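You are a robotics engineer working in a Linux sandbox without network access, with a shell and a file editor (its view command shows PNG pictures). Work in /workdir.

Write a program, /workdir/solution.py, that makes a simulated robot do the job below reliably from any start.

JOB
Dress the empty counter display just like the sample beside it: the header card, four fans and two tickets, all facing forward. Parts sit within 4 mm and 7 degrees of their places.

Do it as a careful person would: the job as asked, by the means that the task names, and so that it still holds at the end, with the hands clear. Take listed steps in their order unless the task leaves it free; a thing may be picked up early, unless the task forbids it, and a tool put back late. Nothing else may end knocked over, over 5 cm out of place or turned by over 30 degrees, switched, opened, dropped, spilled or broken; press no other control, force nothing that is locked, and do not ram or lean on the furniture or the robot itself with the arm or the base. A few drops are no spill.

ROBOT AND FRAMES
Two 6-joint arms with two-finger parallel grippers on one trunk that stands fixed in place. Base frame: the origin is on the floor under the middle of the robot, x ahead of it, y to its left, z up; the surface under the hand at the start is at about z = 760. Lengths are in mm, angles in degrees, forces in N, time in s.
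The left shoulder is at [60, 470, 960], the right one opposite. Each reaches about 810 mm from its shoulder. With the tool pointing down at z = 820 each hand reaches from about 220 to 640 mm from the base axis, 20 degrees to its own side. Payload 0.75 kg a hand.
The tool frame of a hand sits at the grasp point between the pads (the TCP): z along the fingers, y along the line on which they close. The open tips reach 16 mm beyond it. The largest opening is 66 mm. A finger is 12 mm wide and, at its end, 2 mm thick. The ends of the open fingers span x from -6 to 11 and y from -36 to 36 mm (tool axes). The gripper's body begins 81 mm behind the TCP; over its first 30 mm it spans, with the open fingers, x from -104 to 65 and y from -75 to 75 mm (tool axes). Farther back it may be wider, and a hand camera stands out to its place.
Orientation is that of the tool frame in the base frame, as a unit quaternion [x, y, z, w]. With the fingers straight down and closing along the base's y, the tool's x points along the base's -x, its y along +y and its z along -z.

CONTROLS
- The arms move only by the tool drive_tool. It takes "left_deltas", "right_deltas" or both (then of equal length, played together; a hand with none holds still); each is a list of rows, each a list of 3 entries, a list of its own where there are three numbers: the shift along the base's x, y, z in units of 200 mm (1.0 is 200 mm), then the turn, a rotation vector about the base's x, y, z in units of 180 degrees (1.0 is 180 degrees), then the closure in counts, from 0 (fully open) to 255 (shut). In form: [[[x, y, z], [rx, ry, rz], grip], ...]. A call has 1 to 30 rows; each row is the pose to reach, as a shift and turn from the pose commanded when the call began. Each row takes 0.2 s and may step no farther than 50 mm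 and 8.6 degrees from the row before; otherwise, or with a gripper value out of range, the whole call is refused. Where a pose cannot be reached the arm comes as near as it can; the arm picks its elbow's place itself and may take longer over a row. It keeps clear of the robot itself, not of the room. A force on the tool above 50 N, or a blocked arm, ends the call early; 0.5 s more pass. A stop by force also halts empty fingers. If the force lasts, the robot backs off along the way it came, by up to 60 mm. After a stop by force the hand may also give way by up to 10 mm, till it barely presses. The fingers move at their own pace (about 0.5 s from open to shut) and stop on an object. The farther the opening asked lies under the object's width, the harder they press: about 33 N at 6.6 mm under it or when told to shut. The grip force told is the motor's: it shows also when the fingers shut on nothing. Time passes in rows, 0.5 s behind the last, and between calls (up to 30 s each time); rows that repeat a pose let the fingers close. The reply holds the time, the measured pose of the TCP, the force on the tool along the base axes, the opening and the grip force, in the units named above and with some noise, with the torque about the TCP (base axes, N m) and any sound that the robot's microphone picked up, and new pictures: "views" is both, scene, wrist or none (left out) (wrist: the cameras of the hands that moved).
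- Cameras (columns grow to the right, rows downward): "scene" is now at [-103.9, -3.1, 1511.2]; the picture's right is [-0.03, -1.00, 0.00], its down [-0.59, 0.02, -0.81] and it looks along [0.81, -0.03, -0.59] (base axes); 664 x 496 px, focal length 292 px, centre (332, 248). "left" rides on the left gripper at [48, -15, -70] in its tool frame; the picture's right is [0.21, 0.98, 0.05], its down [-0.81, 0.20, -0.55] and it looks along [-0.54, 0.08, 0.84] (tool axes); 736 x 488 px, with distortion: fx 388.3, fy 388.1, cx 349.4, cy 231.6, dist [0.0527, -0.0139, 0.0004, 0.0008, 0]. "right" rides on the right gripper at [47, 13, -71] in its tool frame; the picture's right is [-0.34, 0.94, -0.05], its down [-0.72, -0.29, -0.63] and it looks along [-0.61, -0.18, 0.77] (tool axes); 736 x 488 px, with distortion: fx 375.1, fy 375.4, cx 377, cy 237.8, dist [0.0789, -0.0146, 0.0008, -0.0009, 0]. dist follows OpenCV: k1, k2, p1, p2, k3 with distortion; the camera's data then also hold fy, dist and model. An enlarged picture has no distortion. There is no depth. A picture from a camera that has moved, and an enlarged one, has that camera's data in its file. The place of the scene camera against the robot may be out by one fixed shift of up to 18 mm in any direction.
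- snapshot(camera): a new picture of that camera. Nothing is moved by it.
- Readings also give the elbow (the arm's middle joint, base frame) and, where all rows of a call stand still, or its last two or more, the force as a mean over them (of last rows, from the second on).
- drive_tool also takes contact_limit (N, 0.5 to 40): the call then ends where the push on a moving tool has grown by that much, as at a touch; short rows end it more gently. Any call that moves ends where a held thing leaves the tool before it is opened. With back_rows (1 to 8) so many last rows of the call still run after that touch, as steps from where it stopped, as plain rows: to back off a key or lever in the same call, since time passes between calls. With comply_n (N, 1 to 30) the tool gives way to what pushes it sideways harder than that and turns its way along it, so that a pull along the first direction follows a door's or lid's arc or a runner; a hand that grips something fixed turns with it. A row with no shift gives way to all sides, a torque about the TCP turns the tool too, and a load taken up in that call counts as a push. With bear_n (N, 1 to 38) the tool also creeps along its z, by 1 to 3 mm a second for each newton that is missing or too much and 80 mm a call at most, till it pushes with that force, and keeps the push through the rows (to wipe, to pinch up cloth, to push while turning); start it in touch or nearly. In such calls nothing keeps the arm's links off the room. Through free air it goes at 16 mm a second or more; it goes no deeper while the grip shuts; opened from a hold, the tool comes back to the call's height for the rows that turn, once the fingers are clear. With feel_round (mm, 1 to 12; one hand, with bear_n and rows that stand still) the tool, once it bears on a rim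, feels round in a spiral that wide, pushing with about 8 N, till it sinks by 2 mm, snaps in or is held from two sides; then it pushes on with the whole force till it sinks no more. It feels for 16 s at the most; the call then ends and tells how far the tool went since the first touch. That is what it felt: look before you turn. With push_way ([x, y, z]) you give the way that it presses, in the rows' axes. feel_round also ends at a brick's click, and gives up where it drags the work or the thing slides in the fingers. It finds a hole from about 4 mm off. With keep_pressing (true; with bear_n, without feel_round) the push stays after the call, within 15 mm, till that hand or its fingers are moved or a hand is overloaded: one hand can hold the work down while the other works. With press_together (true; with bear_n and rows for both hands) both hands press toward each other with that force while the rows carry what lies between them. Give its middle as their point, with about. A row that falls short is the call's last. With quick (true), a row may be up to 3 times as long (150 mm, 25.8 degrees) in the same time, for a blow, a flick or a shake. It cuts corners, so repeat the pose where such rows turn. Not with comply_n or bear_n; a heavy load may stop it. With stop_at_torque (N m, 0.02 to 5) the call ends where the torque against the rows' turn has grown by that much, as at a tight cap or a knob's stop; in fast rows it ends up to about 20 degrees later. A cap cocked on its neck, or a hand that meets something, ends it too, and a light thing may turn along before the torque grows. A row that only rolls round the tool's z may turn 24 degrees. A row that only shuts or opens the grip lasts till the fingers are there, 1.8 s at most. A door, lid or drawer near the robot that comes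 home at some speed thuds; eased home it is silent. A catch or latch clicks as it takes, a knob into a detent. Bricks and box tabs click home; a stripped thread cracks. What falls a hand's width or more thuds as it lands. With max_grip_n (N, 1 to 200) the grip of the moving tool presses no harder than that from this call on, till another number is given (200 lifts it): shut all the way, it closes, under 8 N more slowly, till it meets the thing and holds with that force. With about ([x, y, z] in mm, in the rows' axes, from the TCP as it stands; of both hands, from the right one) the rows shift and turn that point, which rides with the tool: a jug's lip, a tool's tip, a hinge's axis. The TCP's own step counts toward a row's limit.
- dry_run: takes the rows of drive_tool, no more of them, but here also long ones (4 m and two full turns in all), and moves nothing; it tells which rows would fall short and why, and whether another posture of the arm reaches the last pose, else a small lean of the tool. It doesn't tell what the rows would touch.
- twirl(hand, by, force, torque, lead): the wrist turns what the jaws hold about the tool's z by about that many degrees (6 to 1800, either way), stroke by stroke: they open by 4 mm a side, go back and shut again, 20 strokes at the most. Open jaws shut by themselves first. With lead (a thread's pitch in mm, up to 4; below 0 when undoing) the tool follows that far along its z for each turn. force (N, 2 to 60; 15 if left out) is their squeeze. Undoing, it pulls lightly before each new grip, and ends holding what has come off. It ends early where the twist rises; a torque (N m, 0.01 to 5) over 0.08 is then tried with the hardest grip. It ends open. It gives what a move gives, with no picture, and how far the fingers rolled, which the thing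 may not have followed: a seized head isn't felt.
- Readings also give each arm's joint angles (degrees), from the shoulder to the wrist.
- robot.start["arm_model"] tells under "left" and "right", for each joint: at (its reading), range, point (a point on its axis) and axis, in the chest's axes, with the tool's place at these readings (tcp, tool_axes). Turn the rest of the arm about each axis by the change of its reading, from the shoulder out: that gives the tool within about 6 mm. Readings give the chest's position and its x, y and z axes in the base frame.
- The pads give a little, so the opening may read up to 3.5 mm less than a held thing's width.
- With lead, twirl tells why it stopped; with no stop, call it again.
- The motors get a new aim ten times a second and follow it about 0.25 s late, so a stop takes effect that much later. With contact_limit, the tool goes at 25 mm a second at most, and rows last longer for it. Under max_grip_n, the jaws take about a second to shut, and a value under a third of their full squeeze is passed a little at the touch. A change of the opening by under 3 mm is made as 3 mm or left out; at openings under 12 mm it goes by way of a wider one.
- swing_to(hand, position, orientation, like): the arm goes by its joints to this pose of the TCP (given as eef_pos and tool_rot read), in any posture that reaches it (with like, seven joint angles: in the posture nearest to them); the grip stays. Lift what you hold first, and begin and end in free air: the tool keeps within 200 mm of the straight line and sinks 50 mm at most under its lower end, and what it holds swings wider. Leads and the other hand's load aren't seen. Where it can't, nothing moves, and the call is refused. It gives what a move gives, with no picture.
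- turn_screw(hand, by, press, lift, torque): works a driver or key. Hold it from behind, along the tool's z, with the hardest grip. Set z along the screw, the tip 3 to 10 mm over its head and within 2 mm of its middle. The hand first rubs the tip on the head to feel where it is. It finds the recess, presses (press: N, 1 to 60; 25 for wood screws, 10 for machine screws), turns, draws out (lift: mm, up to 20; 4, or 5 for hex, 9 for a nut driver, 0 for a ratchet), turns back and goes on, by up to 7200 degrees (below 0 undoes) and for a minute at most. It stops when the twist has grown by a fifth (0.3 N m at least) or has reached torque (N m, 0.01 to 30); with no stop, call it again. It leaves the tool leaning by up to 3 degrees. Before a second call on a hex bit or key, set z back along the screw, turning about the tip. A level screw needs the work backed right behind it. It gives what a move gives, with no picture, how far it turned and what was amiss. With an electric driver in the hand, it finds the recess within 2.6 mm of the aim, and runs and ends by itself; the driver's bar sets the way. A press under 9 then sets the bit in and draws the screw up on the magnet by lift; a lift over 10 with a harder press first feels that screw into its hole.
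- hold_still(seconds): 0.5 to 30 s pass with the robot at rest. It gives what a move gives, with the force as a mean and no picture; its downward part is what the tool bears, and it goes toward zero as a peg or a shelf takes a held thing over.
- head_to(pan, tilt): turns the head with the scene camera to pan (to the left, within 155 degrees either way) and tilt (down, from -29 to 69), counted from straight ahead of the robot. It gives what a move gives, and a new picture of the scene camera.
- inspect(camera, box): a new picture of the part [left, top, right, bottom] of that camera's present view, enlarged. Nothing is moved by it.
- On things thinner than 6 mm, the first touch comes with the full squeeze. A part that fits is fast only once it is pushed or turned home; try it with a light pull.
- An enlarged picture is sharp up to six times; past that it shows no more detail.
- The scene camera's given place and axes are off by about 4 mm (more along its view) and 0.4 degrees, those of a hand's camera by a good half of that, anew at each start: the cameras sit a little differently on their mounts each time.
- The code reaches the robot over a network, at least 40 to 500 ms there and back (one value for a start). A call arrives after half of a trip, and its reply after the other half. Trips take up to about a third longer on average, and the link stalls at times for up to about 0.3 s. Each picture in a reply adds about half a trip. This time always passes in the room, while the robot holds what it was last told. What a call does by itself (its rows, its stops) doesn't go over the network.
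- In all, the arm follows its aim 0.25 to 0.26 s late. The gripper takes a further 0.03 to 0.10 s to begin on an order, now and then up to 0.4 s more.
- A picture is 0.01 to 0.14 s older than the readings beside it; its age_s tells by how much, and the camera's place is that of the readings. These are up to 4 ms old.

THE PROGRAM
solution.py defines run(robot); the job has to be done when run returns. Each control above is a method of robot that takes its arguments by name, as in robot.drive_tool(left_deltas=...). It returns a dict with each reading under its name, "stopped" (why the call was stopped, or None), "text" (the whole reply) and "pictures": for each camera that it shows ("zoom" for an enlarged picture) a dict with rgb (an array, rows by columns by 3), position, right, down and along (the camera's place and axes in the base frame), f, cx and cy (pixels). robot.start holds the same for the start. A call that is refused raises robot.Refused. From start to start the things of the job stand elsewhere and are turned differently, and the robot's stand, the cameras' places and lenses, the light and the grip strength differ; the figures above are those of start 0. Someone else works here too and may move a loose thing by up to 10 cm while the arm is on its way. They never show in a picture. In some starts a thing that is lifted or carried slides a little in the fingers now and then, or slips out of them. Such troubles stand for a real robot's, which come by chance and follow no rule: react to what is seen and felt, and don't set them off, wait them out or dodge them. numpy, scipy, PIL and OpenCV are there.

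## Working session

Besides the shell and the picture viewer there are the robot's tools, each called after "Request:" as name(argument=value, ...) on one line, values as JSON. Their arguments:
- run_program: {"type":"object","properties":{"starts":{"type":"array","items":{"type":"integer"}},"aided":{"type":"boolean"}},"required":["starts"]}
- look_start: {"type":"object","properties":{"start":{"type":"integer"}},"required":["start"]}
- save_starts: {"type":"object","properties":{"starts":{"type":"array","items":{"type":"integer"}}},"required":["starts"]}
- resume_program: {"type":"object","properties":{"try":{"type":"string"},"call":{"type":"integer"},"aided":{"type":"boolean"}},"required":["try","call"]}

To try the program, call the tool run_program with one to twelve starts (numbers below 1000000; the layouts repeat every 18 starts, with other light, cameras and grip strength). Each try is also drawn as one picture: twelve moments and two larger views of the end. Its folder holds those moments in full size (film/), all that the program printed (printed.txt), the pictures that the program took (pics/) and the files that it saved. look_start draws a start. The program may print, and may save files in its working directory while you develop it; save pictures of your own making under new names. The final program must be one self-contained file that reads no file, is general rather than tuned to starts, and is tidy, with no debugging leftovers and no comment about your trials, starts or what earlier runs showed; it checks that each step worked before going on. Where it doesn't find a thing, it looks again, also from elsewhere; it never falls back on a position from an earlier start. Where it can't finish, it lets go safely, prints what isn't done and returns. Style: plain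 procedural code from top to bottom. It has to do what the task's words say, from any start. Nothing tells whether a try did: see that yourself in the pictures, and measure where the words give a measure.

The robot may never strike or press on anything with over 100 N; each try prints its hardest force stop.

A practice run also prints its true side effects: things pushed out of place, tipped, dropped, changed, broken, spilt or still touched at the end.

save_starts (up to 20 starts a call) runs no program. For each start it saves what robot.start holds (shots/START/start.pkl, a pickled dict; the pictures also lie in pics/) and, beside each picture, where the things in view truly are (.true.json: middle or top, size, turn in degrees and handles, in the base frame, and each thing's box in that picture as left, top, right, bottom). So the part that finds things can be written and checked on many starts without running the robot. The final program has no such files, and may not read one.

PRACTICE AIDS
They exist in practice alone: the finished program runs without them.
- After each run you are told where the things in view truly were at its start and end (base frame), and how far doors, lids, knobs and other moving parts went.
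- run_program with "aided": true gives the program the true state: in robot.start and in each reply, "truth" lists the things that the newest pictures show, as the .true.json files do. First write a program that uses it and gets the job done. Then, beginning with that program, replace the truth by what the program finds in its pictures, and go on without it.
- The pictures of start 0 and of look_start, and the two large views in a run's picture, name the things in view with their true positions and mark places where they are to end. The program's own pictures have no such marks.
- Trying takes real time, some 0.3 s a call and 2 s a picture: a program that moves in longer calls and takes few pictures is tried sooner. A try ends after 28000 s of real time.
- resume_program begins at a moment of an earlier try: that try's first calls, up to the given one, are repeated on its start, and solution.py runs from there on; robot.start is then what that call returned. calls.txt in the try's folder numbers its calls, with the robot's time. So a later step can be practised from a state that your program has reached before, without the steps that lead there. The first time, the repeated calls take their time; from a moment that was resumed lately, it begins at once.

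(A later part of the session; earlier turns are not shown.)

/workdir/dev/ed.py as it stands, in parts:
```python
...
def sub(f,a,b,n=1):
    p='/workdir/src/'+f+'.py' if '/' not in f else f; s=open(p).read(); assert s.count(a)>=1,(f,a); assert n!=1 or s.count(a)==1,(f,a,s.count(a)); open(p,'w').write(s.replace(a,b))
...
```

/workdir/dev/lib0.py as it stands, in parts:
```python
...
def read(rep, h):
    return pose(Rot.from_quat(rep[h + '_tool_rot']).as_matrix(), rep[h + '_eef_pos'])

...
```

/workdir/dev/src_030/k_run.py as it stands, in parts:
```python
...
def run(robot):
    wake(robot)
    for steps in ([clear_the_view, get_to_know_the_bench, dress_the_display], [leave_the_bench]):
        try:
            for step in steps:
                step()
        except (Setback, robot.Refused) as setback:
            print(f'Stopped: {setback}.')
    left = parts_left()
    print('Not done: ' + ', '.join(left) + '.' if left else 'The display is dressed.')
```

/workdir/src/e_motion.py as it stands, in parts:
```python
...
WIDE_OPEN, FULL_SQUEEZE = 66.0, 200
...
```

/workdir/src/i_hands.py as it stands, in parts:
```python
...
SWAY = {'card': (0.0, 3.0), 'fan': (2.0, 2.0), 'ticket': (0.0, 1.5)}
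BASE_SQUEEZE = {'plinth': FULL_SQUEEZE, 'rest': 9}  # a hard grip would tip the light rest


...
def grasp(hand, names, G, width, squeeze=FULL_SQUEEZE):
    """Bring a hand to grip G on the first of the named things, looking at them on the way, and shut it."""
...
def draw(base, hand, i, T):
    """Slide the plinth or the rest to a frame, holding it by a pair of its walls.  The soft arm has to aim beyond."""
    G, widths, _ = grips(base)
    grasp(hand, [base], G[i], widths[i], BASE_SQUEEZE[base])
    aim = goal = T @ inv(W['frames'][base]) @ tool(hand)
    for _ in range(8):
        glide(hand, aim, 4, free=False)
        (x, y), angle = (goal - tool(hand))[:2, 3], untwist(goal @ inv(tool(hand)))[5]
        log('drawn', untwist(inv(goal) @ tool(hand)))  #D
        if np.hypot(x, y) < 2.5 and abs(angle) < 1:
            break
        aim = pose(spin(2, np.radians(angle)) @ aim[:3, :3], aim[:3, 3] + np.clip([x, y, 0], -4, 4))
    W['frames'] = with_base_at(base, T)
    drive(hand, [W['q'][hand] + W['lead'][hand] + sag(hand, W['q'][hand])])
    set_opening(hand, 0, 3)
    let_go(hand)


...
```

```bash
cd /workdir && cat src/h_plan.py
```

```text
# ---------------------------------------------------------------- choosing grips

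SPARE_OPENING = {'card': 30.0, 'fan': 18.0, 'ticket': 16.0, 'plinth': 8.0, 'rest': 14.0}
RELEASE = {'card': 11.0, 'fan': 10.0, 'ticket': 12.0, 'plinth': 5.0, 'rest': 10.0}
SKEWS = {'card': (0,), 'fan': (0, 12, -12, 24, -24), 'ticket': (0, 2, 3.5, 5)}
BASE_SHIFTS = [(0, 0)] + [(-d * np.cos(a), d * np.sin(a)) for d, n in ((22, 3), (43, 7)) for a in np.linspace(-1.5, 1.5, n)]
BASE_TURNS = (0, 6, -6, 12, -12, 18, -18, 24, -24)
BASE_LEEWAY = (46.5, 27.0)  # mm and degrees by which the plinth or the rest may end off its place
HANDOVER_COST = 2.5
STAND_OFF, LIFT = 55.0, 45.0


def grips(name):
    """The ways to hold a thing: tool frames in the thing's frame, the widths gripped and what each costs."""
    if ('grips', kind(name)) in W:
        return W['grips', kind(name)]
    ways, (across, through, _) = [], np.eye(3)
    for degrees in range(-90, 91, 15 if name == 'card' else 10):
        sin, cos = np.sin(np.radians(degrees)), np.cos(np.radians(degrees))
        if kind(name) == 'fan' and abs(degrees) <= 50:
            for k, z in itertools.product((1, -1), (60, 78, 95)):
                ways.append(((4 * k, 0, z), (k * cos, 0, sin), through, 24, abs(z - 90) / 40))
                ways.append(((0, k, z), (0, k * cos, sin), across, 39.8, abs(z - 90) / 40))
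        elif kind(name) == 'ticket' and abs(degrees) <= 60:
            ways += [((x, 0, 32), (sin, 0, -cos), through, 2, abs(x) / 30) for x in (-12, 0, 12) if x * degrees <= 0]
        elif name == 'card':
            places = [(x, 213) for x in (-98, -50, 0, 50, 98) if abs(degrees) <= 45 and x * degrees <= 0]
            places += [(-98 * np.sign(degrees), z) for z in (100, 140, 180, 212) if abs(degrees) >= 45]
            ways += [((x, 0, z), (sin, 0, -cos), through, 4, abs(x) / 100) for x, z in places]
        elif name == 'plinth' and 30 <= degrees <= 80:
            ways += [(SEATS[fan][:3, 3] + [0, -2, 22], (0, cos, -sin), across, 51.5, abs(SEATS[fan][0, 3]) / 100) for fan in FANS]
        elif name == 'rest' and abs(degrees) <= 50:
            for x, lean in itertools.product((-80, 0, 80), (3, 16)):
                R = spin(0, np.radians(lean))
                ways.append(((x, -38.3, 19), R @ (sin, 0, -cos), R @ through, 13.4, abs(x) / 80 + lean - 3))
    found = []
    for (point, along, closing, width, cost), flip in itertools.product(ways, (1, -1)):
        axes = np.column_stack([flip * np.cross(closing, along), flip * closing, along])
        G = pose(axes, np.array(point) * W['size']) @ shift(*-PINCH)
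        if name in BASES or gap_to_thing(carried(G, gripper_balls(width * W['size'] + 12)), name, np.eye(4)) > 4:
            found.append((G, width * W['size'], cost))
    W['grips', kind(name)] = [np.array(column) for column in zip(*found)]
    return W['grips', kind(name)]


def shortfall(value, enough, least, weight):
    """A cost that is 0 where a value is enough, and grows without end toward the least that will do."""
    lack = np.clip((enough - value) / (enough - least), 0, 0.999)
    return np.where(value < least, np.inf, 0.5 * weight * lack ** 2 / np.sqrt(1 - lack))


def strain(hand, T, widths, spare, lift, frames):
    """For each tool frame, the cost of working there, from tight joints and narrow gaps.

    The open hand comes and goes along its own axis; the shut one moves straight up or down by lift.
    """
    q = inverse(hand, np.stack([T, T @ shift(0, 0, -STAND_OFF), shift(0, 0, lift) @ T], 1))
    costs = shortfall(joint_room(q).min(1), 20, 0, 3) + shortfall(np.degrees(q[..., 2].min(1)), 85, 36, 5)
    for width in np.unique(widths):
        rows = np.isfinite(costs) & (widths == width)
        if rows.any():
            gaps = np.minimum(gap_to_room(arm_balls(hand, q[rows, :2], gripper_balls(width + spare)), frames).min(1),
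                              gap_to_room(arm_balls(hand, q[rows, 2], gripper_balls(width)), frames))
            costs[rows] += shortfall(gaps, 14, 0, 3.5)
    return costs


def without(frames, name):
    return {key: T for key, T in frames.items() if key != name}


def skewed(name, G, degrees):
    """A grip that is out of true.  The shutting pads roll a fan round, and lean a ticket away from the card."""
    if name in FANS:
        return G @ shift(*PINCH) @ turn('x', degrees) @ shift(*-PINCH)
    return shift(0, 0, 6) @ turn('x', degrees) @ shift(0, 0, -6) @ G


def pick_costs(name, hand, frames):
    """For each skew of the tool and each grip, the cost of taking a part where it is."""
    G, widths, _ = grips(name)
    return np.array([strain(hand, frames[name] @ skewed(name, G, skew), widths, SPARE_OPENING[kind(name)], LIFT, without(frames, name))
                     + (skew / (12 if name in FANS else 4)) ** 2 for skew in SKEWS[kind(name)]])


def put_costs(name, hand, frames, G, widths):
    """For each grip, the cost of seating a part with it."""
    return strain(hand, seat(name, frames['plinth']) @ G, widths, RELEASE[kind(name)], SEAT_DEPTH[kind(name)] + 14, without(frames, name))


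def pair_costs(name, G, width):
    """The cost of each grip as the one that takes a part over from a hand that holds it with G."""
    others, widths, _ = grips(name)
    giver, gaps = carried(G, gripper_balls(width + 6)).astype(np.float32), np.zeros(len(others))
    for w in np.unique(widths):
        gaps[widths == w] = gap_between(carried(others[widths == w], gripper_balls(w + 6)).astype(np.float32), giver)
    return HANDOVER_COST + shortfall(gaps, 16, 4, 3) + np.maximum(others[:, :3, 2] @ G[:3, 2], 0)


def costs_to_go(name, frames, handovers):
    """For each hand and grip, the least cost of getting a part so held into its seat."""
    G, widths, costs = grips(name)
    if ('pairs', kind(name)) not in W:
        W['pairs', kind(name)] = np.array([pair_costs(name, *grip) for grip in zip(G, widths)])
    best = {hand: costs + put_costs(name, hand, frames, G, widths) for hand in HANDS}
    for _ in range(handovers):
        best = {hand: np.minimum(best[hand], costs + (W['pairs', kind(name)] + best[OTHER[hand]]).min(1)) for hand in HANDS}
    return best


def whim(name, shape):
    """Chance costs that grow with each try on a thing, so that the next one goes another way."""
    tries = W['tries'][name]
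    return np.random.default_rng(tries).random(shape) * 2 * min(tries, 3)


def best_pick(name, frames):
    """The cheapest way to begin on a part, as (cost, hand, grip number, skew)."""
    to_go, options = costs_to_go(name, frames, 2), []
    for hand in HANDS:
        costs = pick_costs(name, hand, frames) + to_go[hand]
        costs += whim(name, costs.shape)
        k, i = np.unravel_index(costs.argmin(), costs.shape)
        options.append((costs[k, i], hand, i, SKEWS[kind(name)][k]))
    return min(options)


def best_order(names):
    """The cheapest order in which to seat the named parts.

    A card that stands outside its groove goes first, lest it topple; then the tickets, unless something is in their way.
    """
    frames = W['frames']

    @functools.cache
    def best(left):
        now = {name: seat(name) if name in names and name not in left else T for name, T in frames.items()}
        costs = {name: best_pick(name, now)[0] for name in left.intersection(TICKETS)}
        if min(costs.values(), default=np.inf) > 15:
            costs.update({name: best_pick(name, now)[0] for name in left.difference(TICKETS)})
        return min([(min(cost, 100 + len(left)) + later, (name,) + order) for name, cost in costs.items()
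                    for later, order in [best(left - {name})]], default=(0.0, ()))

    if 'card' in set(names) & set(riders('rest')) and abs((inv(frames['rest']) @ frames['card'])[1, 3] - 40 * W['size']) > 9:
        return ('card',) + best(frozenset(names) - {'card'})[1]
    return best(frozenset(names))[1]


def riders(base):
    """The parts that stand on the plinth or on the rest."""
    x0, x1, y0, y1, _, _ = np.array(BLOCKS[base][0]) * W['size']
    places = {name: inv(W['frames'][base]) @ T for name, T in standing().items() if name in SEATS}
    return [name for name, T in places.items() if x0 < T[0, 3] < x1 and y0 < T[1, 3] < y1 and T[2, 2] > 0.8]


def with_base_at(base, T):
    """The frames of all things after the plinth or the rest has moved, with what stands on it."""
    change = T @ inv(W['frames'][base])
    return {**W['frames'], **{name: change @ W['frames'][name] for name in [base] + riders(base)}}


def access_costs(base, names, frames):
    """For each named part, a quick measure of how hard it is to take from the rest, or to seat on the plinth."""
    bare = {name: T for name, T in frames.items() if name not in SEATS}
    full = {**bare, **{name: seat(name, frames['plinth']) for name in SEATS}}
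    costs = []
    for name in names:
        if base == 'rest':
            by_hand = [pick_costs(name, hand, frames).min() for hand in HANDS]
        else:
            by_hand = [put_costs(name, hand, full if name in FANS else bare, *grips(name)[:2]).min() for hand in HANDS]
        costs.append(min(*by_hand, 40))
        if name in TICKETS:  # two hands only fit on a ticket from opposite ends, so both ends of its way count
            costs[-1] += np.clip(best_pick(name, frames)[0] - 15, 0, 20)
    return np.array(costs)


def better_place(base, names):
    """(base, hand, grip number, frame) for drawing a base round, if parts are hard to get at on it or it has gone too far."""
    frames = W['frames']
    now = access_costs(base, names, frames)
    strayed = np.greater(apart(W['home'][base], frames[base]), BASE_LEEWAY).any()
    log('access', base, now)  #D
    if not strayed and not (now > 6 + 2 * W['tries'][base]).any():
        return None
    G, widths, grip_costs = grips(base)
    x0, x1, y0, y1, _, top = BLOCKS[base][0]
    rim = np.array([(x, y, top, 1) for x in np.linspace(x0, x1, 15) for y in np.linspace(y0, y1, 5)]) * W['size']

    def holding(hand, frames):
        return strain(hand, frames[base] @ G, widths, RELEASE[base], 0, without(frames, base))

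    begin = {hand: grip_costs + holding(hand, frames) + whim(base, len(G)) for hand in HANDS}
    best = (np.inf if strayed else now.sum() - 1, None)
    for (x, y), angle in itertools.product(BASE_SHIFTS, BASE_TURNS):
        T = shift(x, y, 0) @ W['home'][base] @ turn('z', angle)
        balls, then = carried(T, rim), with_base_at(base, T)
        if sum(apart(T, frames[base])) < 10 or gap_to_room(balls, {name: then[name] for name in ('sample', *BASES) if name != base}) < 5:
            continue
        cost, hand, i = min((costs.min(), hand, costs.argmin()) for hand in HANDS for costs in [begin[hand] + holding(hand, then)])
        cost = cost / 4 + sum(max(25 - gap_to_thing(balls, fan, then[fan]), 0) / 20 for fan in FANS if fan in then and fan not in riders(base))
        if cost < best[0]:
            best = min(best, (cost + access_costs(base, names, then).sum(), (base, hand, i, T)), key=lambda b: b[0])
    return best[1]


def over_the_edge(points, border):
    """By how much points lie nearer to the bench's front edge than a border (mm)."""
    return np.maximum(BENCH_EDGE + border - apply(inv(W['frames']['sample']), points)[..., 1], 0)


def scattered(count, low, high):
    """Frames of any orientation, between two corners whose heights count from the bench."""
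    frames = np.tile(np.eye(4), (count, 1, 1))
    frames[:, :3, :3] = Rotation.random(count, 0).as_matrix()
    frames[:, :3, 3] = np.random.default_rng(0).uniform(low, high, (count, 3)) + [0, 0, W['level']]
    return frames


def meeting(name, giver, G):
    """A frame of the held part above the bench at which the other hand can take it with grip G, or None."""
    taker, held = OTHER[giver], inv(W['in hand'][giver])
    frames = scattered(20000, [250, -70, 140], [540, 70, 360]) @ shift(*-(held[:3, 3] + G[:3, 3]) / 2)
    to_camera = (inv(frames) @ camera_frame(W['wide view'])[:, 3])[:, :3]
    to_camera /= norm(to_camera, axis=1)[:, None]
    centres = frames[:, :3] @ np.r_[middle(name), 1]
    costs = 3 * to_camera[:, 2] ** 2 if name in FANS else 4 * (1 + to_camera[:, 1]) ** 2
    costs += 0.0 if kind(name) == 'ticket' else 0.7 * (1 - frames[:, 2, 2])
    costs += over_the_edge(centres, 110) / 80 + (centres[:, 2] - W['level']) / 400
    q = {hand: inverse(hand, np.stack([frames @ grip, frames @ grip @ shift(0, 0, -STAND_OFF - 15)], 1))
         for hand, grip in ((giver, held), (taker, G))}
    for hand in HANDS:
        costs += shortfall(joint_room(q[hand]).min(1), 30, 7, 3) + shortfall(np.degrees(q[hand][:, 0, 2]), 85, 48, 3)
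    costs += 0.25 * norm(q[giver][:, 0] - joints(giver), axis=1)
    for i in np.argsort(costs)[:300]:
        if np.isfinite(costs[i]) and all(gap_to_room(arm_balls(hand, q[hand][i], hand_balls(hand)), standing()).min() > 45
                                         for hand in HANDS):
            log('meeting', costs[i].round(1), centres[i].round(), over_the_edge(centres[i], 110).round())  #D
            return frames[i]
    return None
```

```bash
cd /workdir && cat src/e_motion.py; cat build.py; cat dev/go.py; cat dev/lean.py
```

```text
# ---------------------------------------------------------------- moving the arms

PARK = {hand: np.radians([SIDE[hand] * 30, -45, 110, 0, 100, 0]) for hand in HANDS}
PLAY = np.radians([0.08, 1.18, 0.3, 0.1, 0.17, 0.08])
SAG = np.radians([0, 1.02, 0.82, 4.3, 1.1, 0]) / 1000
SLACK_AFTER_TRAVEL, SLACK_AFTER_LOOK = 0.6, 0.15
WIDE_OPEN, FULL_SQUEEZE = 66.0, 200


def joints(hand):
    """The arm's true joint angles: its readings with the calibration and the latest correction by sight."""
    return W['q'][hand] + W['offset'][hand] + W['trim'][hand]


def tool(hand):
    return forward(hand, joints(hand))


def tool_as_read(hand):
    return pose(Rotation.from_quat(W['reading'][hand + '_tool_rot']).as_matrix(), W['reading'][hand + '_eef_pos'])


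def note(reply):
    W['reading'] = reply
    for hand in HANDS:
        W['q'][hand] = inverse(hand, tool_as_read(hand))
        if W['held'][hand]:
            W['frames'][W['held'][hand]] = tool(hand) @ W['in hand'][hand]


def drive(hand, aims, **options):
    """Send the motors' aim through a list of joint angles, in one row or more for each."""
    steps, fell_short = [W['aim'][hand]], False
    for aim in aims:
        way = forward(hand, np.linspace(steps[-1], aim, 9))
        distance, angle = 8 * np.max([apart(A, B) for A, B in zip(way, way[1:])], axis=0)
        count = int(max(distance / 35, angle / 7.5, np.degrees(np.abs(aim - steps[-1]).max()) / 9)) + 1
        steps += list(np.linspace(steps[-1], aim, count + 1)[1:])
    while len(steps) > 1:
        start, *frames = forward(hand, steps[:31])
        rows = [[((T - start)[:3, 3] / 200).tolist(), (untwist(T @ inv(start))[3:] / 180).tolist(), W['grip'][hand]] for T in frames]
        reply = W['robot'].drive_tool(**{hand + '_deltas': rows}, **options)
        note(reply)
        short = re.search(r'out of reach.*?row (\d+)', reply['text'])
        if reply['stopped'] or short:  #D
            log('STOP', reply['stopped'], [l for l in reply['text'].split('\n') if 'out of reach' in l])  #D
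        steps = steps[int(short[1]) if short else len(rows):]
        W['aim'][hand] = W['q'][hand] if reply['stopped'] else steps[0]
        if reply['stopped'] or (short and fell_short):
            raise Setback(reply['stopped'] or f'the {hand} arm fell short')
        fell_short = bool(short)


def sag(hand, q):
    """How far the aim has to lead each joint to bear the arm's weight."""
    elbow, wrist, T = arm_frames(hand, q + 1e-3 * np.eye(7, 6))
    height = elbow[:, 2] + wrist[:, 2] + T[:, 2, 3] / 2
    return SAG * (height[:6] - height[6]) / 1e-3


def follow(hand, path, free=True):
    """Move through true joint angles.

    A joint only moves once its aim leads it by enough to beat friction and weight.  In free air, that lead is
    corrected by where the joint comes to rest.
    """
    wanted, aims = np.array([joints(hand), *path]) - W['offset'][hand] - W['trim'][hand], []
    for before, after in zip(wanted, wanted[1:]):
        lead = W['lead'][hand] + np.where(after > before, PLAY, -PLAY)
        if not aims:
            aims.append(before + lead + sag(hand, before))
        aims.append(after + lead + sag(hand, after))
    drive(hand, aims + aims[-1:])
    trace(hand, wanted)  #D
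    missed = np.clip(wanted[-1] - W['q'][hand], -0.02, 0.02) * free
    W['lead'][hand] = np.clip(W['lead'][hand] + [0.6, 0.85, 0.6, 0.5, 0.5, 0.5] * missed, -0.035, 0.035)


def follow_frames(hand, frames, free=True):
    """Move the tool through frames that lie close together."""
    path = inverse(hand, np.array(frames))
    if joint_room(path).min() < -4 or np.abs(np.diff([joints(hand), *path], axis=0)).max() > 0.6:
        raise Setback(f'the {hand} arm cannot reach that far')
    follow(hand, path, free)


def glide(hand, T, pace=15.0, free=True):
    """Move the tool along a straight line, by at most pace mm a row."""
    start = tool(hand)
    distance, angle = apart(start, T)
    shares = np.linspace(0, 1, int(max(distance / pace, angle / 4)) + 2)[1:]
    follow_frames(hand, [between(start, T, t) for t in shares], free)


def settle(hand, T, within=1.5, tries=3):
    """Move the tool to a frame, and correct till it is there, with the foot of what it holds."""
    foot = W['in hand'][hand] if W['held'][hand] else np.eye(4)
    for _ in range(tries):
        distance, angle = apart(tool(hand) @ foot, T @ foot)
        if distance < within and angle < within / 2:
            break
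        glide(hand, T)
    if apart(tool(hand), T)[0] > 7:
        raise Setback(f'the {hand} hand is held up')


def standing():
    """The frames of the things that no hand holds."""
    return {name: T for name, T in W['frames'].items() if name not in W['held'].values()}


def whole_arm(hand):
    return arm_balls(hand, joints(hand), hand_balls(hand))


def gap_around(hand, q):
    """The least gap between an arm at joint angles q, with what it holds, and all else."""
    balls = arm_balls(hand, q, hand_balls(hand))
    return np.minimum(gap_to_room(balls, standing()), gap_between(balls, whole_arm(OTHER[hand])))


def route(hand, goal, margin, care):
    """Joint angles through which the arm gets to a goal, or None.

    It keeps a margin from all else, except near both ends; with less care than 1 it makes do with less.
    """
    start = joints(hand)
    ends = np.array([start, goal])
    end_gaps, end_tools = gap_around(hand, ends), forward(hand, ends)

    def clear(q):
        away = norm(forward(hand, q)[:, None, :3, 3] - end_tools[:, :3, 3], axis=2)
        return gap_around(hand, q) >= np.minimum((end_gaps - 7 + care * (4 + 0.15 * away)).min(1), care * margin + 4)

    random = np.random.default_rng(int(100 * care))
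    nodes = [inverse(hand, shift(*-aside * unit(T[:2, 3] - SHOULDER[hand][:2]), up) @ T @ shift(0, 0, -back)) for T in end_tools
             for up, back, aside in itertools.product((0, 60, 130, 220), (0, 50, 120), (0, 50)) if up or back or aside]
    nodes += [PARK[hand]] + [start + t * (goal - start) + np.radians(random.normal([0, -20, 0, 0, 0, 0], [20, 20, 20, 30, 20, 30]))
                             for t in random.random(90)]
    nodes = np.array(nodes)
    nodes = np.concatenate([ends, nodes[(joint_room(nodes) > 0) & clear(nodes)]])
    lengths = norm((nodes[:, None] - nodes) * [1, 1, 1, 0.6, 0.6, 0.5], axis=2) + 0.3
    checked = np.zeros(lengths.shape, bool)
    for _ in range(500):
        after = dijkstra(lengths, indices=1, return_predecessors=True)[1]
        if after[0] < 0:
            break
        chain = [0]
        while chain[-1] != 1:
            chain.append(after[chain[-1]])
        for i, j in zip(chain, chain[1:]):
            if not checked[i, j] and not clear(np.linspace(nodes[i], nodes[j], int(lengths[i, j] * 30))).all():
                lengths[i, j] = lengths[j, i] = 0
                break
            checked[i, j] = True
        else:
            return nodes[chain[1:]]
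    return None


def travel(hand, goal, margin=22.0):
    """Move through free air to true joint angles."""
    if gap_around(hand, goal) < 4:  #D
        log('TIGHT GOAL', hand, gap_around(hand, goal))  #D
    for care in (1, 0.5, 0.2):
        path = route(hand, goal, margin, care)
        if path is not None:
            break
        log('no route', hand, care)  #D
    else:
        raise Setback(f'the {hand} arm finds no free way')
    for q in path[:-1]:
        follow(hand, [q])
    W['trim'][hand], W['slack'][hand] = np.zeros(6), SLACK_AFTER_TRAVEL
    follow(hand, path[-1:])


def roomy_place(hand, T):
    """A tool frame near T, and joined to it by a straight way, that leaves room for the arm's errors."""
    offsets = np.array([np.zeros(3)] + [d * unit(v) for d in (15, 35, 60) for v in itertools.product((-1, 0, 1), repeat=3) if any(v)])
    q = inverse(hand, np.array([[shift(*offset * t) @ T for t in (0.25, 0.5, 0.75, 1)] for offset in offsets]))
    gaps = np.array([gap_around(hand, way) for way in q])
    usable = (joint_room(q).min(1) >= min(joint_room(q[0, 0]), 2)) & (gaps.min(1) > min(gaps[0, 0], 10) - 2)
    return shift(*offsets[np.where(usable, np.minimum(gaps[:, -1], 24) - 0.1 * norm(offsets, axis=1), -np.inf).argmax()]) @ T


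def approach(hand, T):
    travel(hand, inverse(hand, roomy_place(hand, T)))


def restate_aim(hand):
    """Tell a parked arm its aim outright, since rows only ever give changes of it."""
    T = forward(hand, W['aim'][hand])
    note(W['robot'].swing_to(hand=hand, position=T[:3, 3].tolist(), orientation=Rotation.from_matrix(T[:3, :3]).as_quat().tolist(),
                             like=list(W['reading'][hand + '_joint angles'])))


def park(hand):
    if np.abs(joints(hand) - PARK[hand]).max() > np.radians(12):
        travel(hand, PARK[hand])
        restate_aim(hand)


def park_both():
    for hand in sorted(HANDS, key=lambda hand: -gap_to_room(whole_arm(hand), standing())):
        park(hand)


def set_opening(hand, opening, squeeze=FULL_SQUEEZE):
    """Open or shut the fingers, with a squeeze (N) at the most; returns the opening reached."""
    W['grip'][hand] = int(round(255 * (1 - min(opening, WIDE_OPEN) / WIDE_OPEN)))
    drive(hand, [W['aim'][hand]] * 2, max_grip_n=squeeze)
    return W['reading'][hand + '_grip_width']


def clear_the_view():
    """Lift both hands and draw them back, before anything is known of the bench."""
    for hand in HANDS:
        T = tool(hand)
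        T[2, 3] = max(T[2, 3], 1100)
        while joint_room(inverse(hand, T)) < 0 and norm((T[:3, 3] - SHOULDER[hand])[:2]) > 200:
            T[:2, 3] += 5 * unit((SHOULDER[hand] - T[:3, 3])[:2])
        follow(hand, [inverse(hand, T)])
        follow(hand, [PARK[hand]])
        restate_aim(hand)


import sys,glob,re
# build.py [final | extra files...]
final=sys.argv[1:]==['final']
s=''.join(open(f).read() for f in sorted(glob.glob('/workdir/src/*.py')))
if final: s=''.join(l for l in s.splitlines(True) if not l.rstrip().endswith('#D')).rstrip()+'\n'
else: s+=''.join(open(f).read() for f in ['/workdir/dev/z_debug.py']+sys.argv[1:])
open('/workdir/solution.py','w').write(s); compile(s,'solution.py','exec'); print(len(s.splitlines()),'lines')
run=guarded(run)
_so = set_opening
def set_opening(hand, opening, squeeze=FULL_SQUEEZE):
    if squeeze == 3:
        tr = W['robot'].snapshot(camera='scene')['truth']; tr = tr['things'] if isinstance(tr, dict) else tr
        print([(t['name'][-4:], t['tilt']) for t in tr if t['name'] in ('header card', 'card rest')], W['reading'][hand + '_gripper_force'], end=' ')
    return _so(hand, opening, squeeze)
def run(robot):
    wake(robot); clear_the_view(); get_to_know_the_bench(); take_stock()
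    G, w, c = grips('rest')
    c0 = c.copy()
    for k in range(3):
        c[:] = np.where(c0 > 10, c0 - 13, np.inf) if k == 0 else c0
        W['tries']['rest'] = 0
        global BASE_LEEWAY
        BASE_LEEWAY = (-1, -1)
        shove = better_place('rest', TICKETS if k != 1 else ['card'])
        if not shove:
            print('none'); break
        old = W['frames']['rest']
        try:
            draw(*shove)
        except Setback as s:
            print(s); sort_out_the_hands()
        take_stock()
        print('asked', untwist(inv(old) @ shove[3])[[0, 1, 5]].round(), 'off', untwist(inv(shove[3]) @ W['frames']['rest'])[[0, 1, 5]].round(), len(riders('rest')))
run = guarded(run)
```

```bash
cd /workdir && export OMP_NUM_THREADS=1 OPENBLAS_NUM_THREADS=1 && python3 - <<'EOF'
exec(open('/workdir/dev/ed.py').read())
sub('i_hands',"""BASE_SQUEEZE = {'plinth': FULL_SQUEEZE, 'rest': 9}  # a hard grip would tip the light rest
""","")
sub('i_hands',"""    grasp(hand, [base], G[i], widths[i], BASE_SQUEEZE[base])
""","""    askew = abs(G[i][2, 1]) > 0.1  # pads that meet the walls askew would tip the base if they pressed hard
    grasp(hand, [base], G[i], widths[i], 10 if askew else FULL_SQUEEZE)
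""")
EOF
cat src/a_geometry.py | head -80; cat dev/z_debug.py | head -80
```

```text
"""Dress the empty counter display like the sample: header card, four fans and two tickets.

The things are found by fitting simple solid models to the edges in the pictures.  The arms are first
calibrated on what stands on the bench.  Each part is then taken by its faces, passed from hand to hand
where reach or grip call for it, lined up over its seat by sight, lowered, let go and checked.
Lengths are in mm.  A thing's own axes are x to the right, y to the back and z up, seen from its front.
"""
import functools
import itertools
import re
from collections import Counter
from contextlib import suppress

import cv2
import numpy as np
from scipy.ndimage import map_coordinates
from scipy.sparse.csgraph import dijkstra
from scipy.spatial import ConvexHull
from scipy.spatial.transform import Rotation

inv = np.linalg.inv
norm = np.linalg.norm

W = {}  # all that is known of the robot and the bench; filled by wake()


class Setback(Exception):
    """A step did not work out."""


# ---------------------------------------------------------------- frames and arm kinematics

HANDS = ('left', 'right')
OTHER = {'left': 'right', 'right': 'left'}
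SIDE = {'left': 1.0, 'right': -1.0}
SHOULDER = {'left': np.array([60.0, 470.0, 960.0]), 'right': np.array([60.0, -470.0, 960.0])}
UPPER_ARM, FOREARM, WRIST_TO_TCP, BEND = 305.9, 300.0, 199.75, np.radians(11.23)
LIMITS = np.radians([[-120, 120], [-95, 65], [24, 162], [-166, 166], [12, 120], [-166, 166]])
TIP, PINCH = np.array([2.5, 0.0, 16.0]), np.array([2.5, 0.0, 12.0])


def unit(v):
    return np.asarray(v, float) / norm(v)


def pose(R, p):
    T = np.eye(4)
    T[:3, :3], T[:3, 3] = R, p
    return T


def shift(x, y, z):
    return pose(np.eye(3), [x, y, z])


def spin(axis, angle):
    """Rotation matrices about a coordinate axis (0, 1 or 2), for angles in radians."""
    angle = np.asarray(angle, float)
    R = np.zeros(angle.shape + (3, 3))
    i, j = (axis + 1) % 3, (axis + 2) % 3
    R[..., axis, axis] = 1
    R[..., i, i] = R[..., j, j] = np.cos(angle)
    R[..., j, i] = np.sin(angle)
    R[..., i, j] = -R[..., j, i]
    return R


def turn(axis, degrees):
    return pose(spin('xyz'.index(axis), np.radians(degrees)), 0)


def twist(x):
    """The frame for a shift (mm) and a rotation vector (degrees)."""
    return pose(cv2.Rodrigues(np.radians(np.asarray(x[3:6], float)))[0], x[:3])


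def untwist(T):
    return np.r_[T[:3, 3], np.degrees(Rotation.from_matrix(T[:3, :3]).as_rotvec())]


import pickle, time, os, traceback
np.set_printoptions(precision=2, suppress=True, linewidth=200)
DBG = {'t0': time.time(), 'n': 0, 'log': [], 'save': True}
def log(*a):
    DBG['log'].append('%4.0f %4.0f %4.0f #%d ' % (time.time() - DBG['t0'], time.process_time(), W['reading']['clock'], DBG['n']) + ' '.join(str(x) for x in a).replace('np.float64', '').replace('np.float32', ''))
    if DBG['save']: open('dbg.txt', 'a').write(DBG['log'][-1] + '\n')
    else: print(DBG['log'][-1])
def slim(o):
    if isinstance(o, dict): return {k: slim(v) for k, v in o.items() if k not in ('robot', 'lab', 'shapes', 'pictures') and not (isinstance(k, tuple) and k[0] == 'field')}
    if isinstance(o, (list, tuple)): return [slim(v) for v in o]
    return o
def keep(tag, data):
    if DBG['save']: pickle.dump((slim(W), slim(data)), open('k%03d_%s.pkl' % (DBG['n'], tag), 'wb'))
def draw_fit(view, items):
    im = view['rgb'].copy()
    for T, line in items:
        for p, good in zip(pixels(view, apply(T, line['points'])), confirmed(view, T, line)):
            cv2.circle(im, tuple(int(v) for v in np.clip(np.round(p * 16), -1e6, 1e6)), 12, (0, 90, 255) if good else (255, 0, 255), -1, cv2.LINE_AA, 4)
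    return im
def snapshot_fit(views, lines):
    names = list(dict.fromkeys(n for _, n in lines))
    log('  fit', ' '.join('%s/%s %.2f(%d)' % (views[i]['camera'][0], n[0] + n[-1], l['confirmed'].mean(), len(l['confirmed'])) for (i, n), l in lines.items()) if len(names) < 4 else '', '|', ' '.join('%s %.2f' % (n[0] + n[-1], share_seen(lines, n)) for n in names))
    ims = [draw_fit(v, [(in_view(v, n), l) for (j, n), l in lines.items() if j == i]) for i, v in enumerate(views)]
    DBG['ims'] = ims
    if DBG['save']:
        for i, im in enumerate(ims): cv2.imwrite('fit%03d_%d.jpg' % (DBG['n'], i), im[:, :, ::-1], [1, 92])
    DBG['n'] += 1
def truth_log():
    if 'truth' not in W['robot'].start: return
    import json
    tr = W['robot'].snapshot(camera='scene')['truth']; tr = tr['things'] if isinstance(tr, dict) else tr
    open('truth.txt', 'a').write(json.dumps([W['reading']['clock'], [t for t in tr if t['name'] != 'trim strip']]) + '\n')


def guarded(f):
    def run(robot):
        cv2.setNumThreads(1)
        try: f(robot)
        except Exception: log(traceback.format_exc()); print('EXC')
    return run
def trace(hand, wanted):
    e = forward(hand, W['q'][hand])[:3, 3] - forward(hand, wanted[-1])[:3, 3]
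    if DBG['save']: open('trace.txt', 'a').write(f"{W['reading']['clock']:.0f} {hand[0]} step {np.degrees(wanted[-1]-wanted[0])} miss {np.degrees(wanted[-1]-W['q'][hand])} mm {e} lead {np.degrees(W['lead'][hand])}\n")
def describe(name, G):
    p=apply(G,PINCH)/W['size']; z=G[:3,2]
    if name in FANS: return ('A' if abs(G[1,1])>.5 else 'B')+'%d/%d%s'%(round(p[2]),round(np.degrees(np.arcsin(z[2]))),'^' if G[2,0]>0 else 'v')
    return '%d,%d/%d%s'%(round(p[0]),round(p[2]),round(np.degrees(np.arctan2(z[0],-z[2]))),'^' if G[2,0]>0 else 'v')
```

```bash
cd /workdir && export OMP_NUM_THREADS=1 OPENBLAS_NUM_THREADS=1 && python3 - <<'EOF'
exec(open('/workdir/dev/ed.py').read())
sub('k_run' if 'def run(' in open('/workdir/src/k_run.py').read() else 'j_stock',"""        except (Setback, robot.Refused) as setback:
            print(f'Stopped: {setback}.')
""","""        except Exception as trouble:  # whatever it is, the hands still have to let go and leave
            print(f'Stopped: {trouble}.')
""")
EOF
python3 build.py dev/go.py; python3 -c "
print([(s,s%18) for s in range(324,360) if s%18 in (0,4,5,7,8,9,14)])"; cat src/f_sight.py src/g_survey.py
```

```text
1995 lines
[(324, 0), (328, 4), (329, 5), (331, 7), (332, 8), (333, 9), (338, 14), (342, 0), (346, 4), (347, 5), (349, 7), (350, 8), (351, 9), (356, 14)]
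# ---------------------------------------------------------------- measuring things and arms by sight

WOBBLE = {'plinth': 0.03, 'rest': 0.03, 'sample': 0.03, 'fan': 1.0, 'card': 1.5, 'ticket': 3.0}
SURE_SHARE = {'plinth': 0.62, 'rest': 0.5, 'fan': 0.5, 'card': 0.6, 'ticket': 0.5}


def middle(name):
    """The middle of a thing, in its own frame."""
    blocks = np.reshape(BLOCKS[kind(name)], (-1, 3, 2))
    return (blocks.min((0, 2)) + blocks.max((0, 2))) / 2 * W['size']


def corners(name, T):
    return apply(T @ scaled(W['size']), np.concatenate([box(*block) for block in BLOCKS[kind(name)]]))


def seat(name, plinth=None):
    """The frame in which a part is to end."""
    return (W['frames']['plinth'] if plinth is None else plinth) @ shift(*SEATS[name][:3, 3] * W['size'])


def hand_view(hand):
    view = make_view(W['robot'].snapshot(camera=hand)['pictures'][hand], hand)
    W['q'][hand] = view['q'] = inverse(hand, view['read'] @ inv(W['on tool'][hand]))
    view['trim'] = view['expected trim'] = W['trim'][hand]
    view['slack'] = W['slack'][hand]
    return view


def scene_view(points, border=25):
    """An enlarged picture from the scene camera that takes in the points and a border (mm) round them."""
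    wide = W['wide view']
    ahead = apply(inv(camera_frame(wide)), points)
    uv = pixels(wide, ahead)
    span = np.ptp(uv, axis=0) + 2 * border * wide['f'] / ahead[:, 2].min()
    half = wide['size'] / 2 * np.clip((span / wide['size']).max(), 1 / 6, 0.9)
    centre = np.clip((uv.min(0) + uv.max(0)) / 2, half, wide['size'] - half)
    area = [int(v) for v in np.r_[centre - half, centre + half]]
    return make_view(W['robot'].inspect(camera='scene', box=area)['pictures']['zoom'], 'scene')


def camera_frame(view):
    """Where a view's camera truly was."""
    camera = view['camera']
    on_mount = twist(W['mount'][camera])
    if camera == 'scene':
        return view['read'] @ on_mount
    return forward(camera, view['q'] + W['offset'][camera] + view['trim']) @ W['on tool'][camera] @ on_mount


def in_view(view, name):
    return inv(camera_frame(view)) @ W['frames'][name] @ scaled(W['size'])


def outlines(view, names, margin=0):
    """The outlines of the named things, as far as other things and the hands leave them in sight."""
    bodies = {name: (W['shapes'][name], in_view(view, name)) for name in W['frames']}
    for hand in HANDS:
        T = inv(W['on tool'][hand] @ twist(W['mount'][hand])) if hand == view['camera'] else inv(camera_frame(view)) @ tool(hand)
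        bodies[hand] = (gripper_shape(W['reading'][hand + '_grip_width']), T)
        if hand != view['camera']:
            forearm = np.concatenate([joint + box(-30, 30, -30, 30, -30, 30) for joint in arm_frames(hand, joints(hand))[:2]])
            bodies[hand, 'forearm'] = ([solid(forearm, None)], inv(camera_frame(view)))
    lines = {name: outline(view, *bodies[name], [body for key, body in bodies.items() if key != name], margin=margin)
             for name in names}
    return {name: line for name, line in lines.items() if len(line['points']) >= 6}


def align(view, names, reach, rolls=(0,), nearer=(0,)):
    """Set a hand view's trim roughly: by the turn of the camera that best brings the things onto the picture."""
    camera = camera_frame(view)
    lines = [(in_view(view, name), thinned(line, 150)) for name, line in outlines(view, names, reach / 2).items()]
    if not lines:
        return
    line = {'points': np.concatenate([apply(T, line['points']) for T, line in lines]),
            'directions': np.concatenate([line['directions'] @ T[:3, :3].T for T, line in lines]),
            'steps': np.concatenate([line['steps'] for _, line in lines])}
    best = np.eye(4)
    for share, cell in ((1, 4), (0.4, 2)):
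        trials = [turn('z', roll * share) @ shift(0, 0, -d * share) @ best for roll in rolls for d in nearer]
        (offset, _), best = max(((slide(view, T, line, reach * share, cell), T) for T in trials), key=lambda t: t[0][1])
        best = twist(np.degrees([0, 0, 0, -offset[1], offset[0], 0]) / (1.15 * view['f'])) @ best
    hand = view['camera']
    q = view['q'] + W['offset'][hand]
    view['trim'] = inverse(hand, camera @ inv(best) @ inv(camera) @ forward(hand, q + view['trim'])) - q


def adjust(views, doubt, rounds=((8, 6, 4, 3), (3, 2, 2)), calibrating=False):
    """Fit the frames of things to the views, and with them each hand view's trim.

    doubt gives for each thing how far (mm) it may be from where it is thought to be, and a view's slack how
    far (degrees) its trim may be from the expected one.  When calibrating, the joints' offsets, the cameras'
    mounts, the things' size and the bench's level are fitted too.
    Returns the outline for each view and thing, marked with which of its points are confirmed.
    """
    holder = {name: hand for hand, name in W['held'].items()}
    spreads = {('trim', i): [view.get('slack', 0)] * 6 for i, view in enumerate(views)}
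    for name, d in doubt.items():
        wobble, angle = WOBBLE[kind(name)], np.degrees(d / max(norm(middle(name)), 60))
        if name in holder:
            spreads[name] = [d, min(d, 0.7), d, min(angle, 3), angle, min(angle, 3)]
        else:
            spreads[name] = np.array([d, d, 0.1 + wobble / 4, wobble, wobble, angle]) * (d > 0)
    known = 1.0 if calibrating else 0.0
    spreads.update({('offset', hand): np.array([1, 0.5, 0.5, 3, 3, 3]) * known for hand in HANDS})
    spreads.update({('mount', hand): [0.5 * known] * 3 + [0.1 * known] * 3 for hand in HANDS})
    spreads.update({('mount', 'scene'): [10 * known] * 3 + [0.4 * known] * 3, 'bench': [3 * known, 10 * known]})
    spread = np.concatenate(list(spreads.values()))
    free, cuts = spread > 0, np.cumsum([len(s) for s in spreads.values()])[:-1]
    was, in_hand = dict(W['frames']), dict(W['in hand'])
    size, level, offset, mount = W['size'], W['level'], dict(W['offset']), dict(W['mount'])

    def take_on(x):
        everything = np.zeros(len(spread))
        everything[free] = x
        value = dict(zip(spreads, np.split(everything, cuts)))
        W['size'], W['level'] = size + value['bench'][0] / 100, level + value['bench'][1]
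        W['offset'] = {hand: offset[hand] + np.radians(value['offset', hand]) for hand in HANDS}
        W['mount'] = {camera: mount[camera] + value['mount', camera] for camera in mount}
        for i, view in enumerate(views):
            if view['camera'] in HANDS:
                W['trim'][view['camera']] = view['trim'] = view['expected trim'] + np.radians(value['trim', i])
        for name in doubt:
            if name in holder:
                hand = holder[name]
                W['in hand'][hand] = shift(*PINCH) @ twist(value[name]) @ shift(*-PINCH) @ in_hand[hand]
                W['frames'][name] = tool(hand) @ W['in hand'][hand]
            else:
                pivot = shift(*apply(was[name], middle(name) * (kind(name) == 'fan')))
                W['frames'][name] = shift(0, 0, W['level'] - level) @ pivot @ twist(value[name]) @ inv(pivot) @ was[name]

    def frames(x):
        take_on(x)
        cameras = [inv(camera_frame(view)) for view in views]
        things = {name: W['frames'][name] @ scaled(W['size']) for name in doubt}
        return [cameras[i] @ things[name] for i, name in lines]

    x = np.zeros(len(spread))
    x[:6 * len(views)] = np.degrees([view.get('trim', np.zeros(6)) - view.get('expected trim', 0) for view in views]).ravel()
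    x = x[free]
    for reaches in rounds:
        take_on(x)
        lines = {(i, name): line for i, view in enumerate(views) for name, line in outlines(view, doubt).items()}
        if not lines:
            return {}
        x = refine([(views[i], line) for (i, _), line in lines.items()], frames, x, spread[free], reaches)
    for ((i, _), line), T in zip(lines.items(), frames(x)):
        line['confirmed'] = confirmed(views[i], T, line)
    snapshot_fit(views, lines)  #D
    return lines


def share_seen(lines, *keys):
    """The share of confirmed outline points, of all things or a named one, along the axis that is confirmed worst."""
    lines = [line for pair, line in lines.items() if all(key in pair for key in keys)]
    if not lines:
        return 0.0
    ok, directions = (np.concatenate([line[key] for line in lines]) for key in ('confirmed', 'directions'))
    across = 1 - directions ** 2
    return ((ok @ across + 15 * ok.mean()) / (across.sum(0) + 15)).min()


# ---------------------------------------------------------------- finding the things

ON_ITS_SIDE = shift(0, 0, 24.7) @ turn('y', 86.8) @ shift(0, 0, -86.7)
ON_ITS_BACK = shift(0, 0, 23.5) @ turn('x', -81.5) @ shift(0, 0, -78)
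FAN_STANCES = [ON_ITS_SIDE, ON_ITS_SIDE @ turn('z', 180), ON_ITS_BACK, ON_ITS_BACK @ turn('z', 180), np.eye(4)]
CARD_STANCES = [shift(0, 0, 9.6) @ turn('x', lean) for lean in (-1.4, 1.4)]
FACING_US = range(-135, -44, 3)
HEAD_ANGLES = ((5, 48), (-8, 56))


def part_colour(view, name, T):
    """The colour that a fan's head or a ticket's margin shows in a view, for the part at frame T."""
    ahead = inv(camera_frame(view)) @ T @ scaled(W['size'])
    if name in TICKETS:
        return colour_at(view, ahead, [(x, -1, z) for x in range(-19, 20, 2) for z in range(20, 40, 2)], 0.88)
    x, _, z = inv(ahead)[:3, 3] - [0, 0, 145]
    angles = np.arctan2(z, x) + np.linspace(-0.6, 0.6, 7)
    return colour_at(view, ahead, [(28 * np.cos(a), y, 145 + 28 * np.sin(a)) for a in angles for y in range(-10, 19, 4)], 0.5)


def likeness(a, b):
    """1 for two colours of the same hue, falling toward 0."""
    one, two = (complex(*to_lab(colour)[1:]) for colour in (a, b))
    return np.exp(-(np.angle(one * two.conjugate()) / 0.7) ** 2) * min(2 * abs(one) / (abs(two) + 1), 1)


def coloured_shape(name):
    colour = W['colours'][name]
    return fan_shape(colour * 135 / (colour @ [0.3, 0.6, 0.1])) if name in FANS else ticket_shape(colour * 175 / colour.max())


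def bench_views():
    return [scene_view(np.add([(250, 0, 0), (720, 0, 260), (480, -300, 0), (480, 300, 0)], [0, y, W['level']]))
            for y in (-290, 110, 510)]


def on_the_free_bench(point):
    """Whether a point is on the front part of the bench, and not in the sample."""
    x, y, _ = apply(inv(W['frames']['sample']), point)
    return y < 150 and (abs(x) > 130 or abs(y) > 60)


def candidates(name, views, stances, yaws):
    """Where a thing may be, likeliest first, as (score, frame, size)."""
    found = []
    sizes = [W['size']] if 'plinth' in W['frames'] else np.arange(0.88, 1.15, 0.035)
    for view, stance in itertools.product(views, stances):
        for score, T, size in scan(view, camera_frame(view), W['shapes'][name], stance, W['level'], yaws, sizes):
            like = 2 * likeness(part_colour(view, name, T), W['colours'][name]) if name in FANS else 1
            found.append((score * like * (name not in SEATS or on_the_free_bench(apply(T, middle(name)))), T, size))
    return sorted(found, key=lambda f: -f[0])


def find(name, views, stances=(np.eye(4),)):
    """Find a thing in the views and make sure of it in a close view of its own, which is returned."""
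    for _, T, _ in candidates(name, views, stances, range(0, 360, 8) if name in FANS else FACING_US)[:3]:
        view = scene_view(corners(name, T), 45)
        score, T, size = candidates(name, [view], [shift(*-T[:2, 3], -W['level']) @ T], range(-6, 7, 2))[0]
        log('find', name, round(score, 2), T[:3, 3], round(size, 3))  #D
        if score > (0.35 if 'plinth' not in W['frames'] else 0.2):
            if 'plinth' not in W['frames']:
                W['size'] = size
            W['frames'][name] = T
            return view
    raise Setback(f'the {name} is not to be seen')


def find_near(name, view, frames, reach):
    """Find a thing within reach (mm) of one of the given frames, at the same height."""
    W['frames'][name] = frames[len(frames) // 2]
    camera, best = camera_frame(view), (0.0, None)
    for line, T in itertools.product(outlines(view, [name]).values(), frames):
        ahead = inv(camera) @ T @ scaled(W['size'])
        offset, score = slide(view, ahead, line, reach * view['f'] / ahead[2, 3], 2)
        T = pose(T[:3, :3], on_level(view, camera, pixels(view, ahead[:3, 3]) + offset, T[2, 3]))
        like = likeness(part_colour(view, name, T), W['colours'][name]) if name in W['colours'] else 1
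        best = max(best, (score * like, T), key=lambda b: b[0])
    log('near', name, round(best[0], 2))  #D
    if best[0] < 0.08:
        raise Setback(f'the {name} is not to be seen')
    W['frames'][name] = best[1]


def find_rest_under_card():
    guess = W['frames']['card'] @ shift(0, -40 * W['size'], 0)
    guess = shift(*guess[:2, 3], W['level']) @ turn('z', np.degrees(np.arctan2(guess[1, 0], guess[0, 0])))
    view = scene_view(corners('rest', guess), 45)
    find_near('rest', view, [guess @ turn('z', a) for a in range(-8, 9)], 45)
    return view


def find_on_rest(name, view):
    find_near(name, view, [W['frames']['rest'] @ shift(*np.array([x, -38.3, 9.6]) * W['size']) for x in range(-72, 73, 4)], 2.5)


def survey():
    """Find all things with the scene camera, and read from the sample which colour belongs where."""
    views = bench_views()
    close = {name: find(name, views) for name in ('plinth', 'sample')}
    for name in FANS + TICKETS:
        W['colours'][name] = part_colour(close['sample'], name, seat(name, W['frames']['sample']))
        W['shapes'][name] = coloured_shape(name)
    close.update({name: find(name, views, FAN_STANCES[:1]) for name in FANS})
    close['card'] = find('card', views, CARD_STANCES)
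    close['rest'] = find_rest_under_card()
    for name in TICKETS:
        find_on_rest(name, close['rest'])
    return list(close.values())


def aimed_at(hand, point, direction, distance, roll):
    """The tool frame from which a hand's camera looks along a direction, with a point above the fingers in its picture."""
    z = unit(direction)
    x = unit(np.cross(z, [0, 0, 1]))
    camera = pose(np.column_stack([x, np.cross(z, x), z]), point - distance * z) @ turn('z', roll) @ turn('x', -12)
    return camera @ inv(W['on tool'][hand])


def calibration_postures(hand, count=5):
    """Postures well clear of everything, as unlike as can be, that each show a thing to the hand's camera."""
    random, postures = np.random.default_rng(1), []
    for name in ['plinth', 'plinth', 'sample' if hand == 'left' else 'rest'] * 300:
        point = apply(W['frames'][name], [0, -40, 30])
        direction = spin(2, random.uniform(-0.7, 0.7)) @ unit((point - SHOULDER[hand]) * [1, 0.6, 0]) - [0, 0, random.uniform(0.7, 3)]
        postures.append(inverse(hand, aimed_at(hand, point, direction, random.uniform(240, 380), random.uniform(-75, 75))))
    postures = np.array([q for q in postures if joint_room(q) > 12 and 0.9 < q[2] < 2.4 and np.abs(q[[3, 5]]).max() < 2])
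    postures = postures[gap_to_room(arm_balls(hand, postures, hand_balls(hand)), W['frames']) > 60]
    chosen = [postures[norm(postures - postures.mean(0), axis=1).argmin()]]
    while len(chosen) < count:
        chosen.append(postures[norm((postures[:, None] - chosen) * [2, 2, 2, 1, 1.5, 1], axis=2).min(1).argmax()])
    return chosen[:1] + sorted(chosen[1:], key=lambda q: q[3] + q[5])


def calibrate(scene_views):
    """Find the offsets of the arms' joints and of the cameras' mounts from views of the things on the bench."""
    views = []
    for hand in HANDS:
        for q in calibration_postures(hand):
            travel(hand, q, 50)
            views.append(hand_view(hand))
        travel(hand, PARK[hand], 50)
    keep('cal', (views, scene_views))  #D
    fit_calibration(views, scene_views)


def fit_mount(hand, views):
    """Find where a hand's camera sits from how the open fingertips show in its pictures."""
    def frames(x):
        return [inv(W['on tool'][hand] @ twist(x))] * len(views)

    line = outline(views[0], fingertips_shape(W['reading'][hand + '_grip_width']), inv(W['on tool'][hand]))
    start = np.zeros(6)
    start[:2] = np.median([slide(view, inv(W['on tool'][hand]), line, 24, 2)[0] for view in views], axis=0) * -95 / views[0]['f']
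    W['mount'][hand] = refine([(view, line) for view in views], frames, start, [2, 2, 2.5, 0.01, 0.01, 0.01], (12, 9, 6, 4, 3, 2))
    log('mount', hand, W['mount'][hand], np.mean([confirmed(v, frames(W['mount'][hand])[0], line) for v in views]))  #D


def fit_calibration(views, scene_views):
    for hand in HANDS:
        fit_mount(hand, [view for view in views if view['camera'] == hand])
    good = []
    for view in views:
        align(view, W['frames'], 80, range(-12, 13, 3), (-24, -8, 8, 24))
        view['slack'] = 3.0
        if share_seen(adjust([view], dict.fromkeys(W['frames'], 0), [(20, 16, 12, 9, 6, 4, 3)])) > 0.3:
            good.append(view)
        view['slack'] = SLACK_AFTER_LOOK
    adjust(good + scene_views, dict.fromkeys(W['frames'], 20), [(6, 4, 3), (3, 2, 2)], calibrating=True)
    W['trim'] = {hand: np.zeros(6) for hand in HANDS}


def wake(robot):
    W.clear()
    W.update({'robot': robot, 'size': 1.0, 'level': 760.0, 'frames': {}, 'colours': {}, 'q': {}, 'tries': Counter(),
              'shapes': {'plinth': plinth_shape(), 'rest': rest_shape(), 'sample': sample_shape(), 'card': card_shape()},
              'mount': {camera: np.zeros(6) for camera in HANDS + ('scene',)}})
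    for key, value in (('offset', np.zeros(6)), ('trim', np.zeros(6)), ('lead', np.zeros(6)), ('held', None), ('in hand', None), ('grip', 0),
                       ('width held', 0), ('release', None), ('slack', SLACK_AFTER_TRAVEL)):
        W[key] = dict.fromkeys(HANDS, value)
    note(robot.start)
    W['aim'] = dict(W['q'])
    W['on tool'] = {hand: inv(tool_as_read(hand)) @ make_view(robot.start['pictures'][hand], hand)['read'] for hand in HANDS}


def turn_head(pan, tilt):
    if W.get('head') != (pan, tilt):
        W['wide view'] = make_view(W['robot'].head_to(pan=pan, tilt=tilt)['pictures']['scene'], 'scene')
        W['head'] = pan, tilt
```

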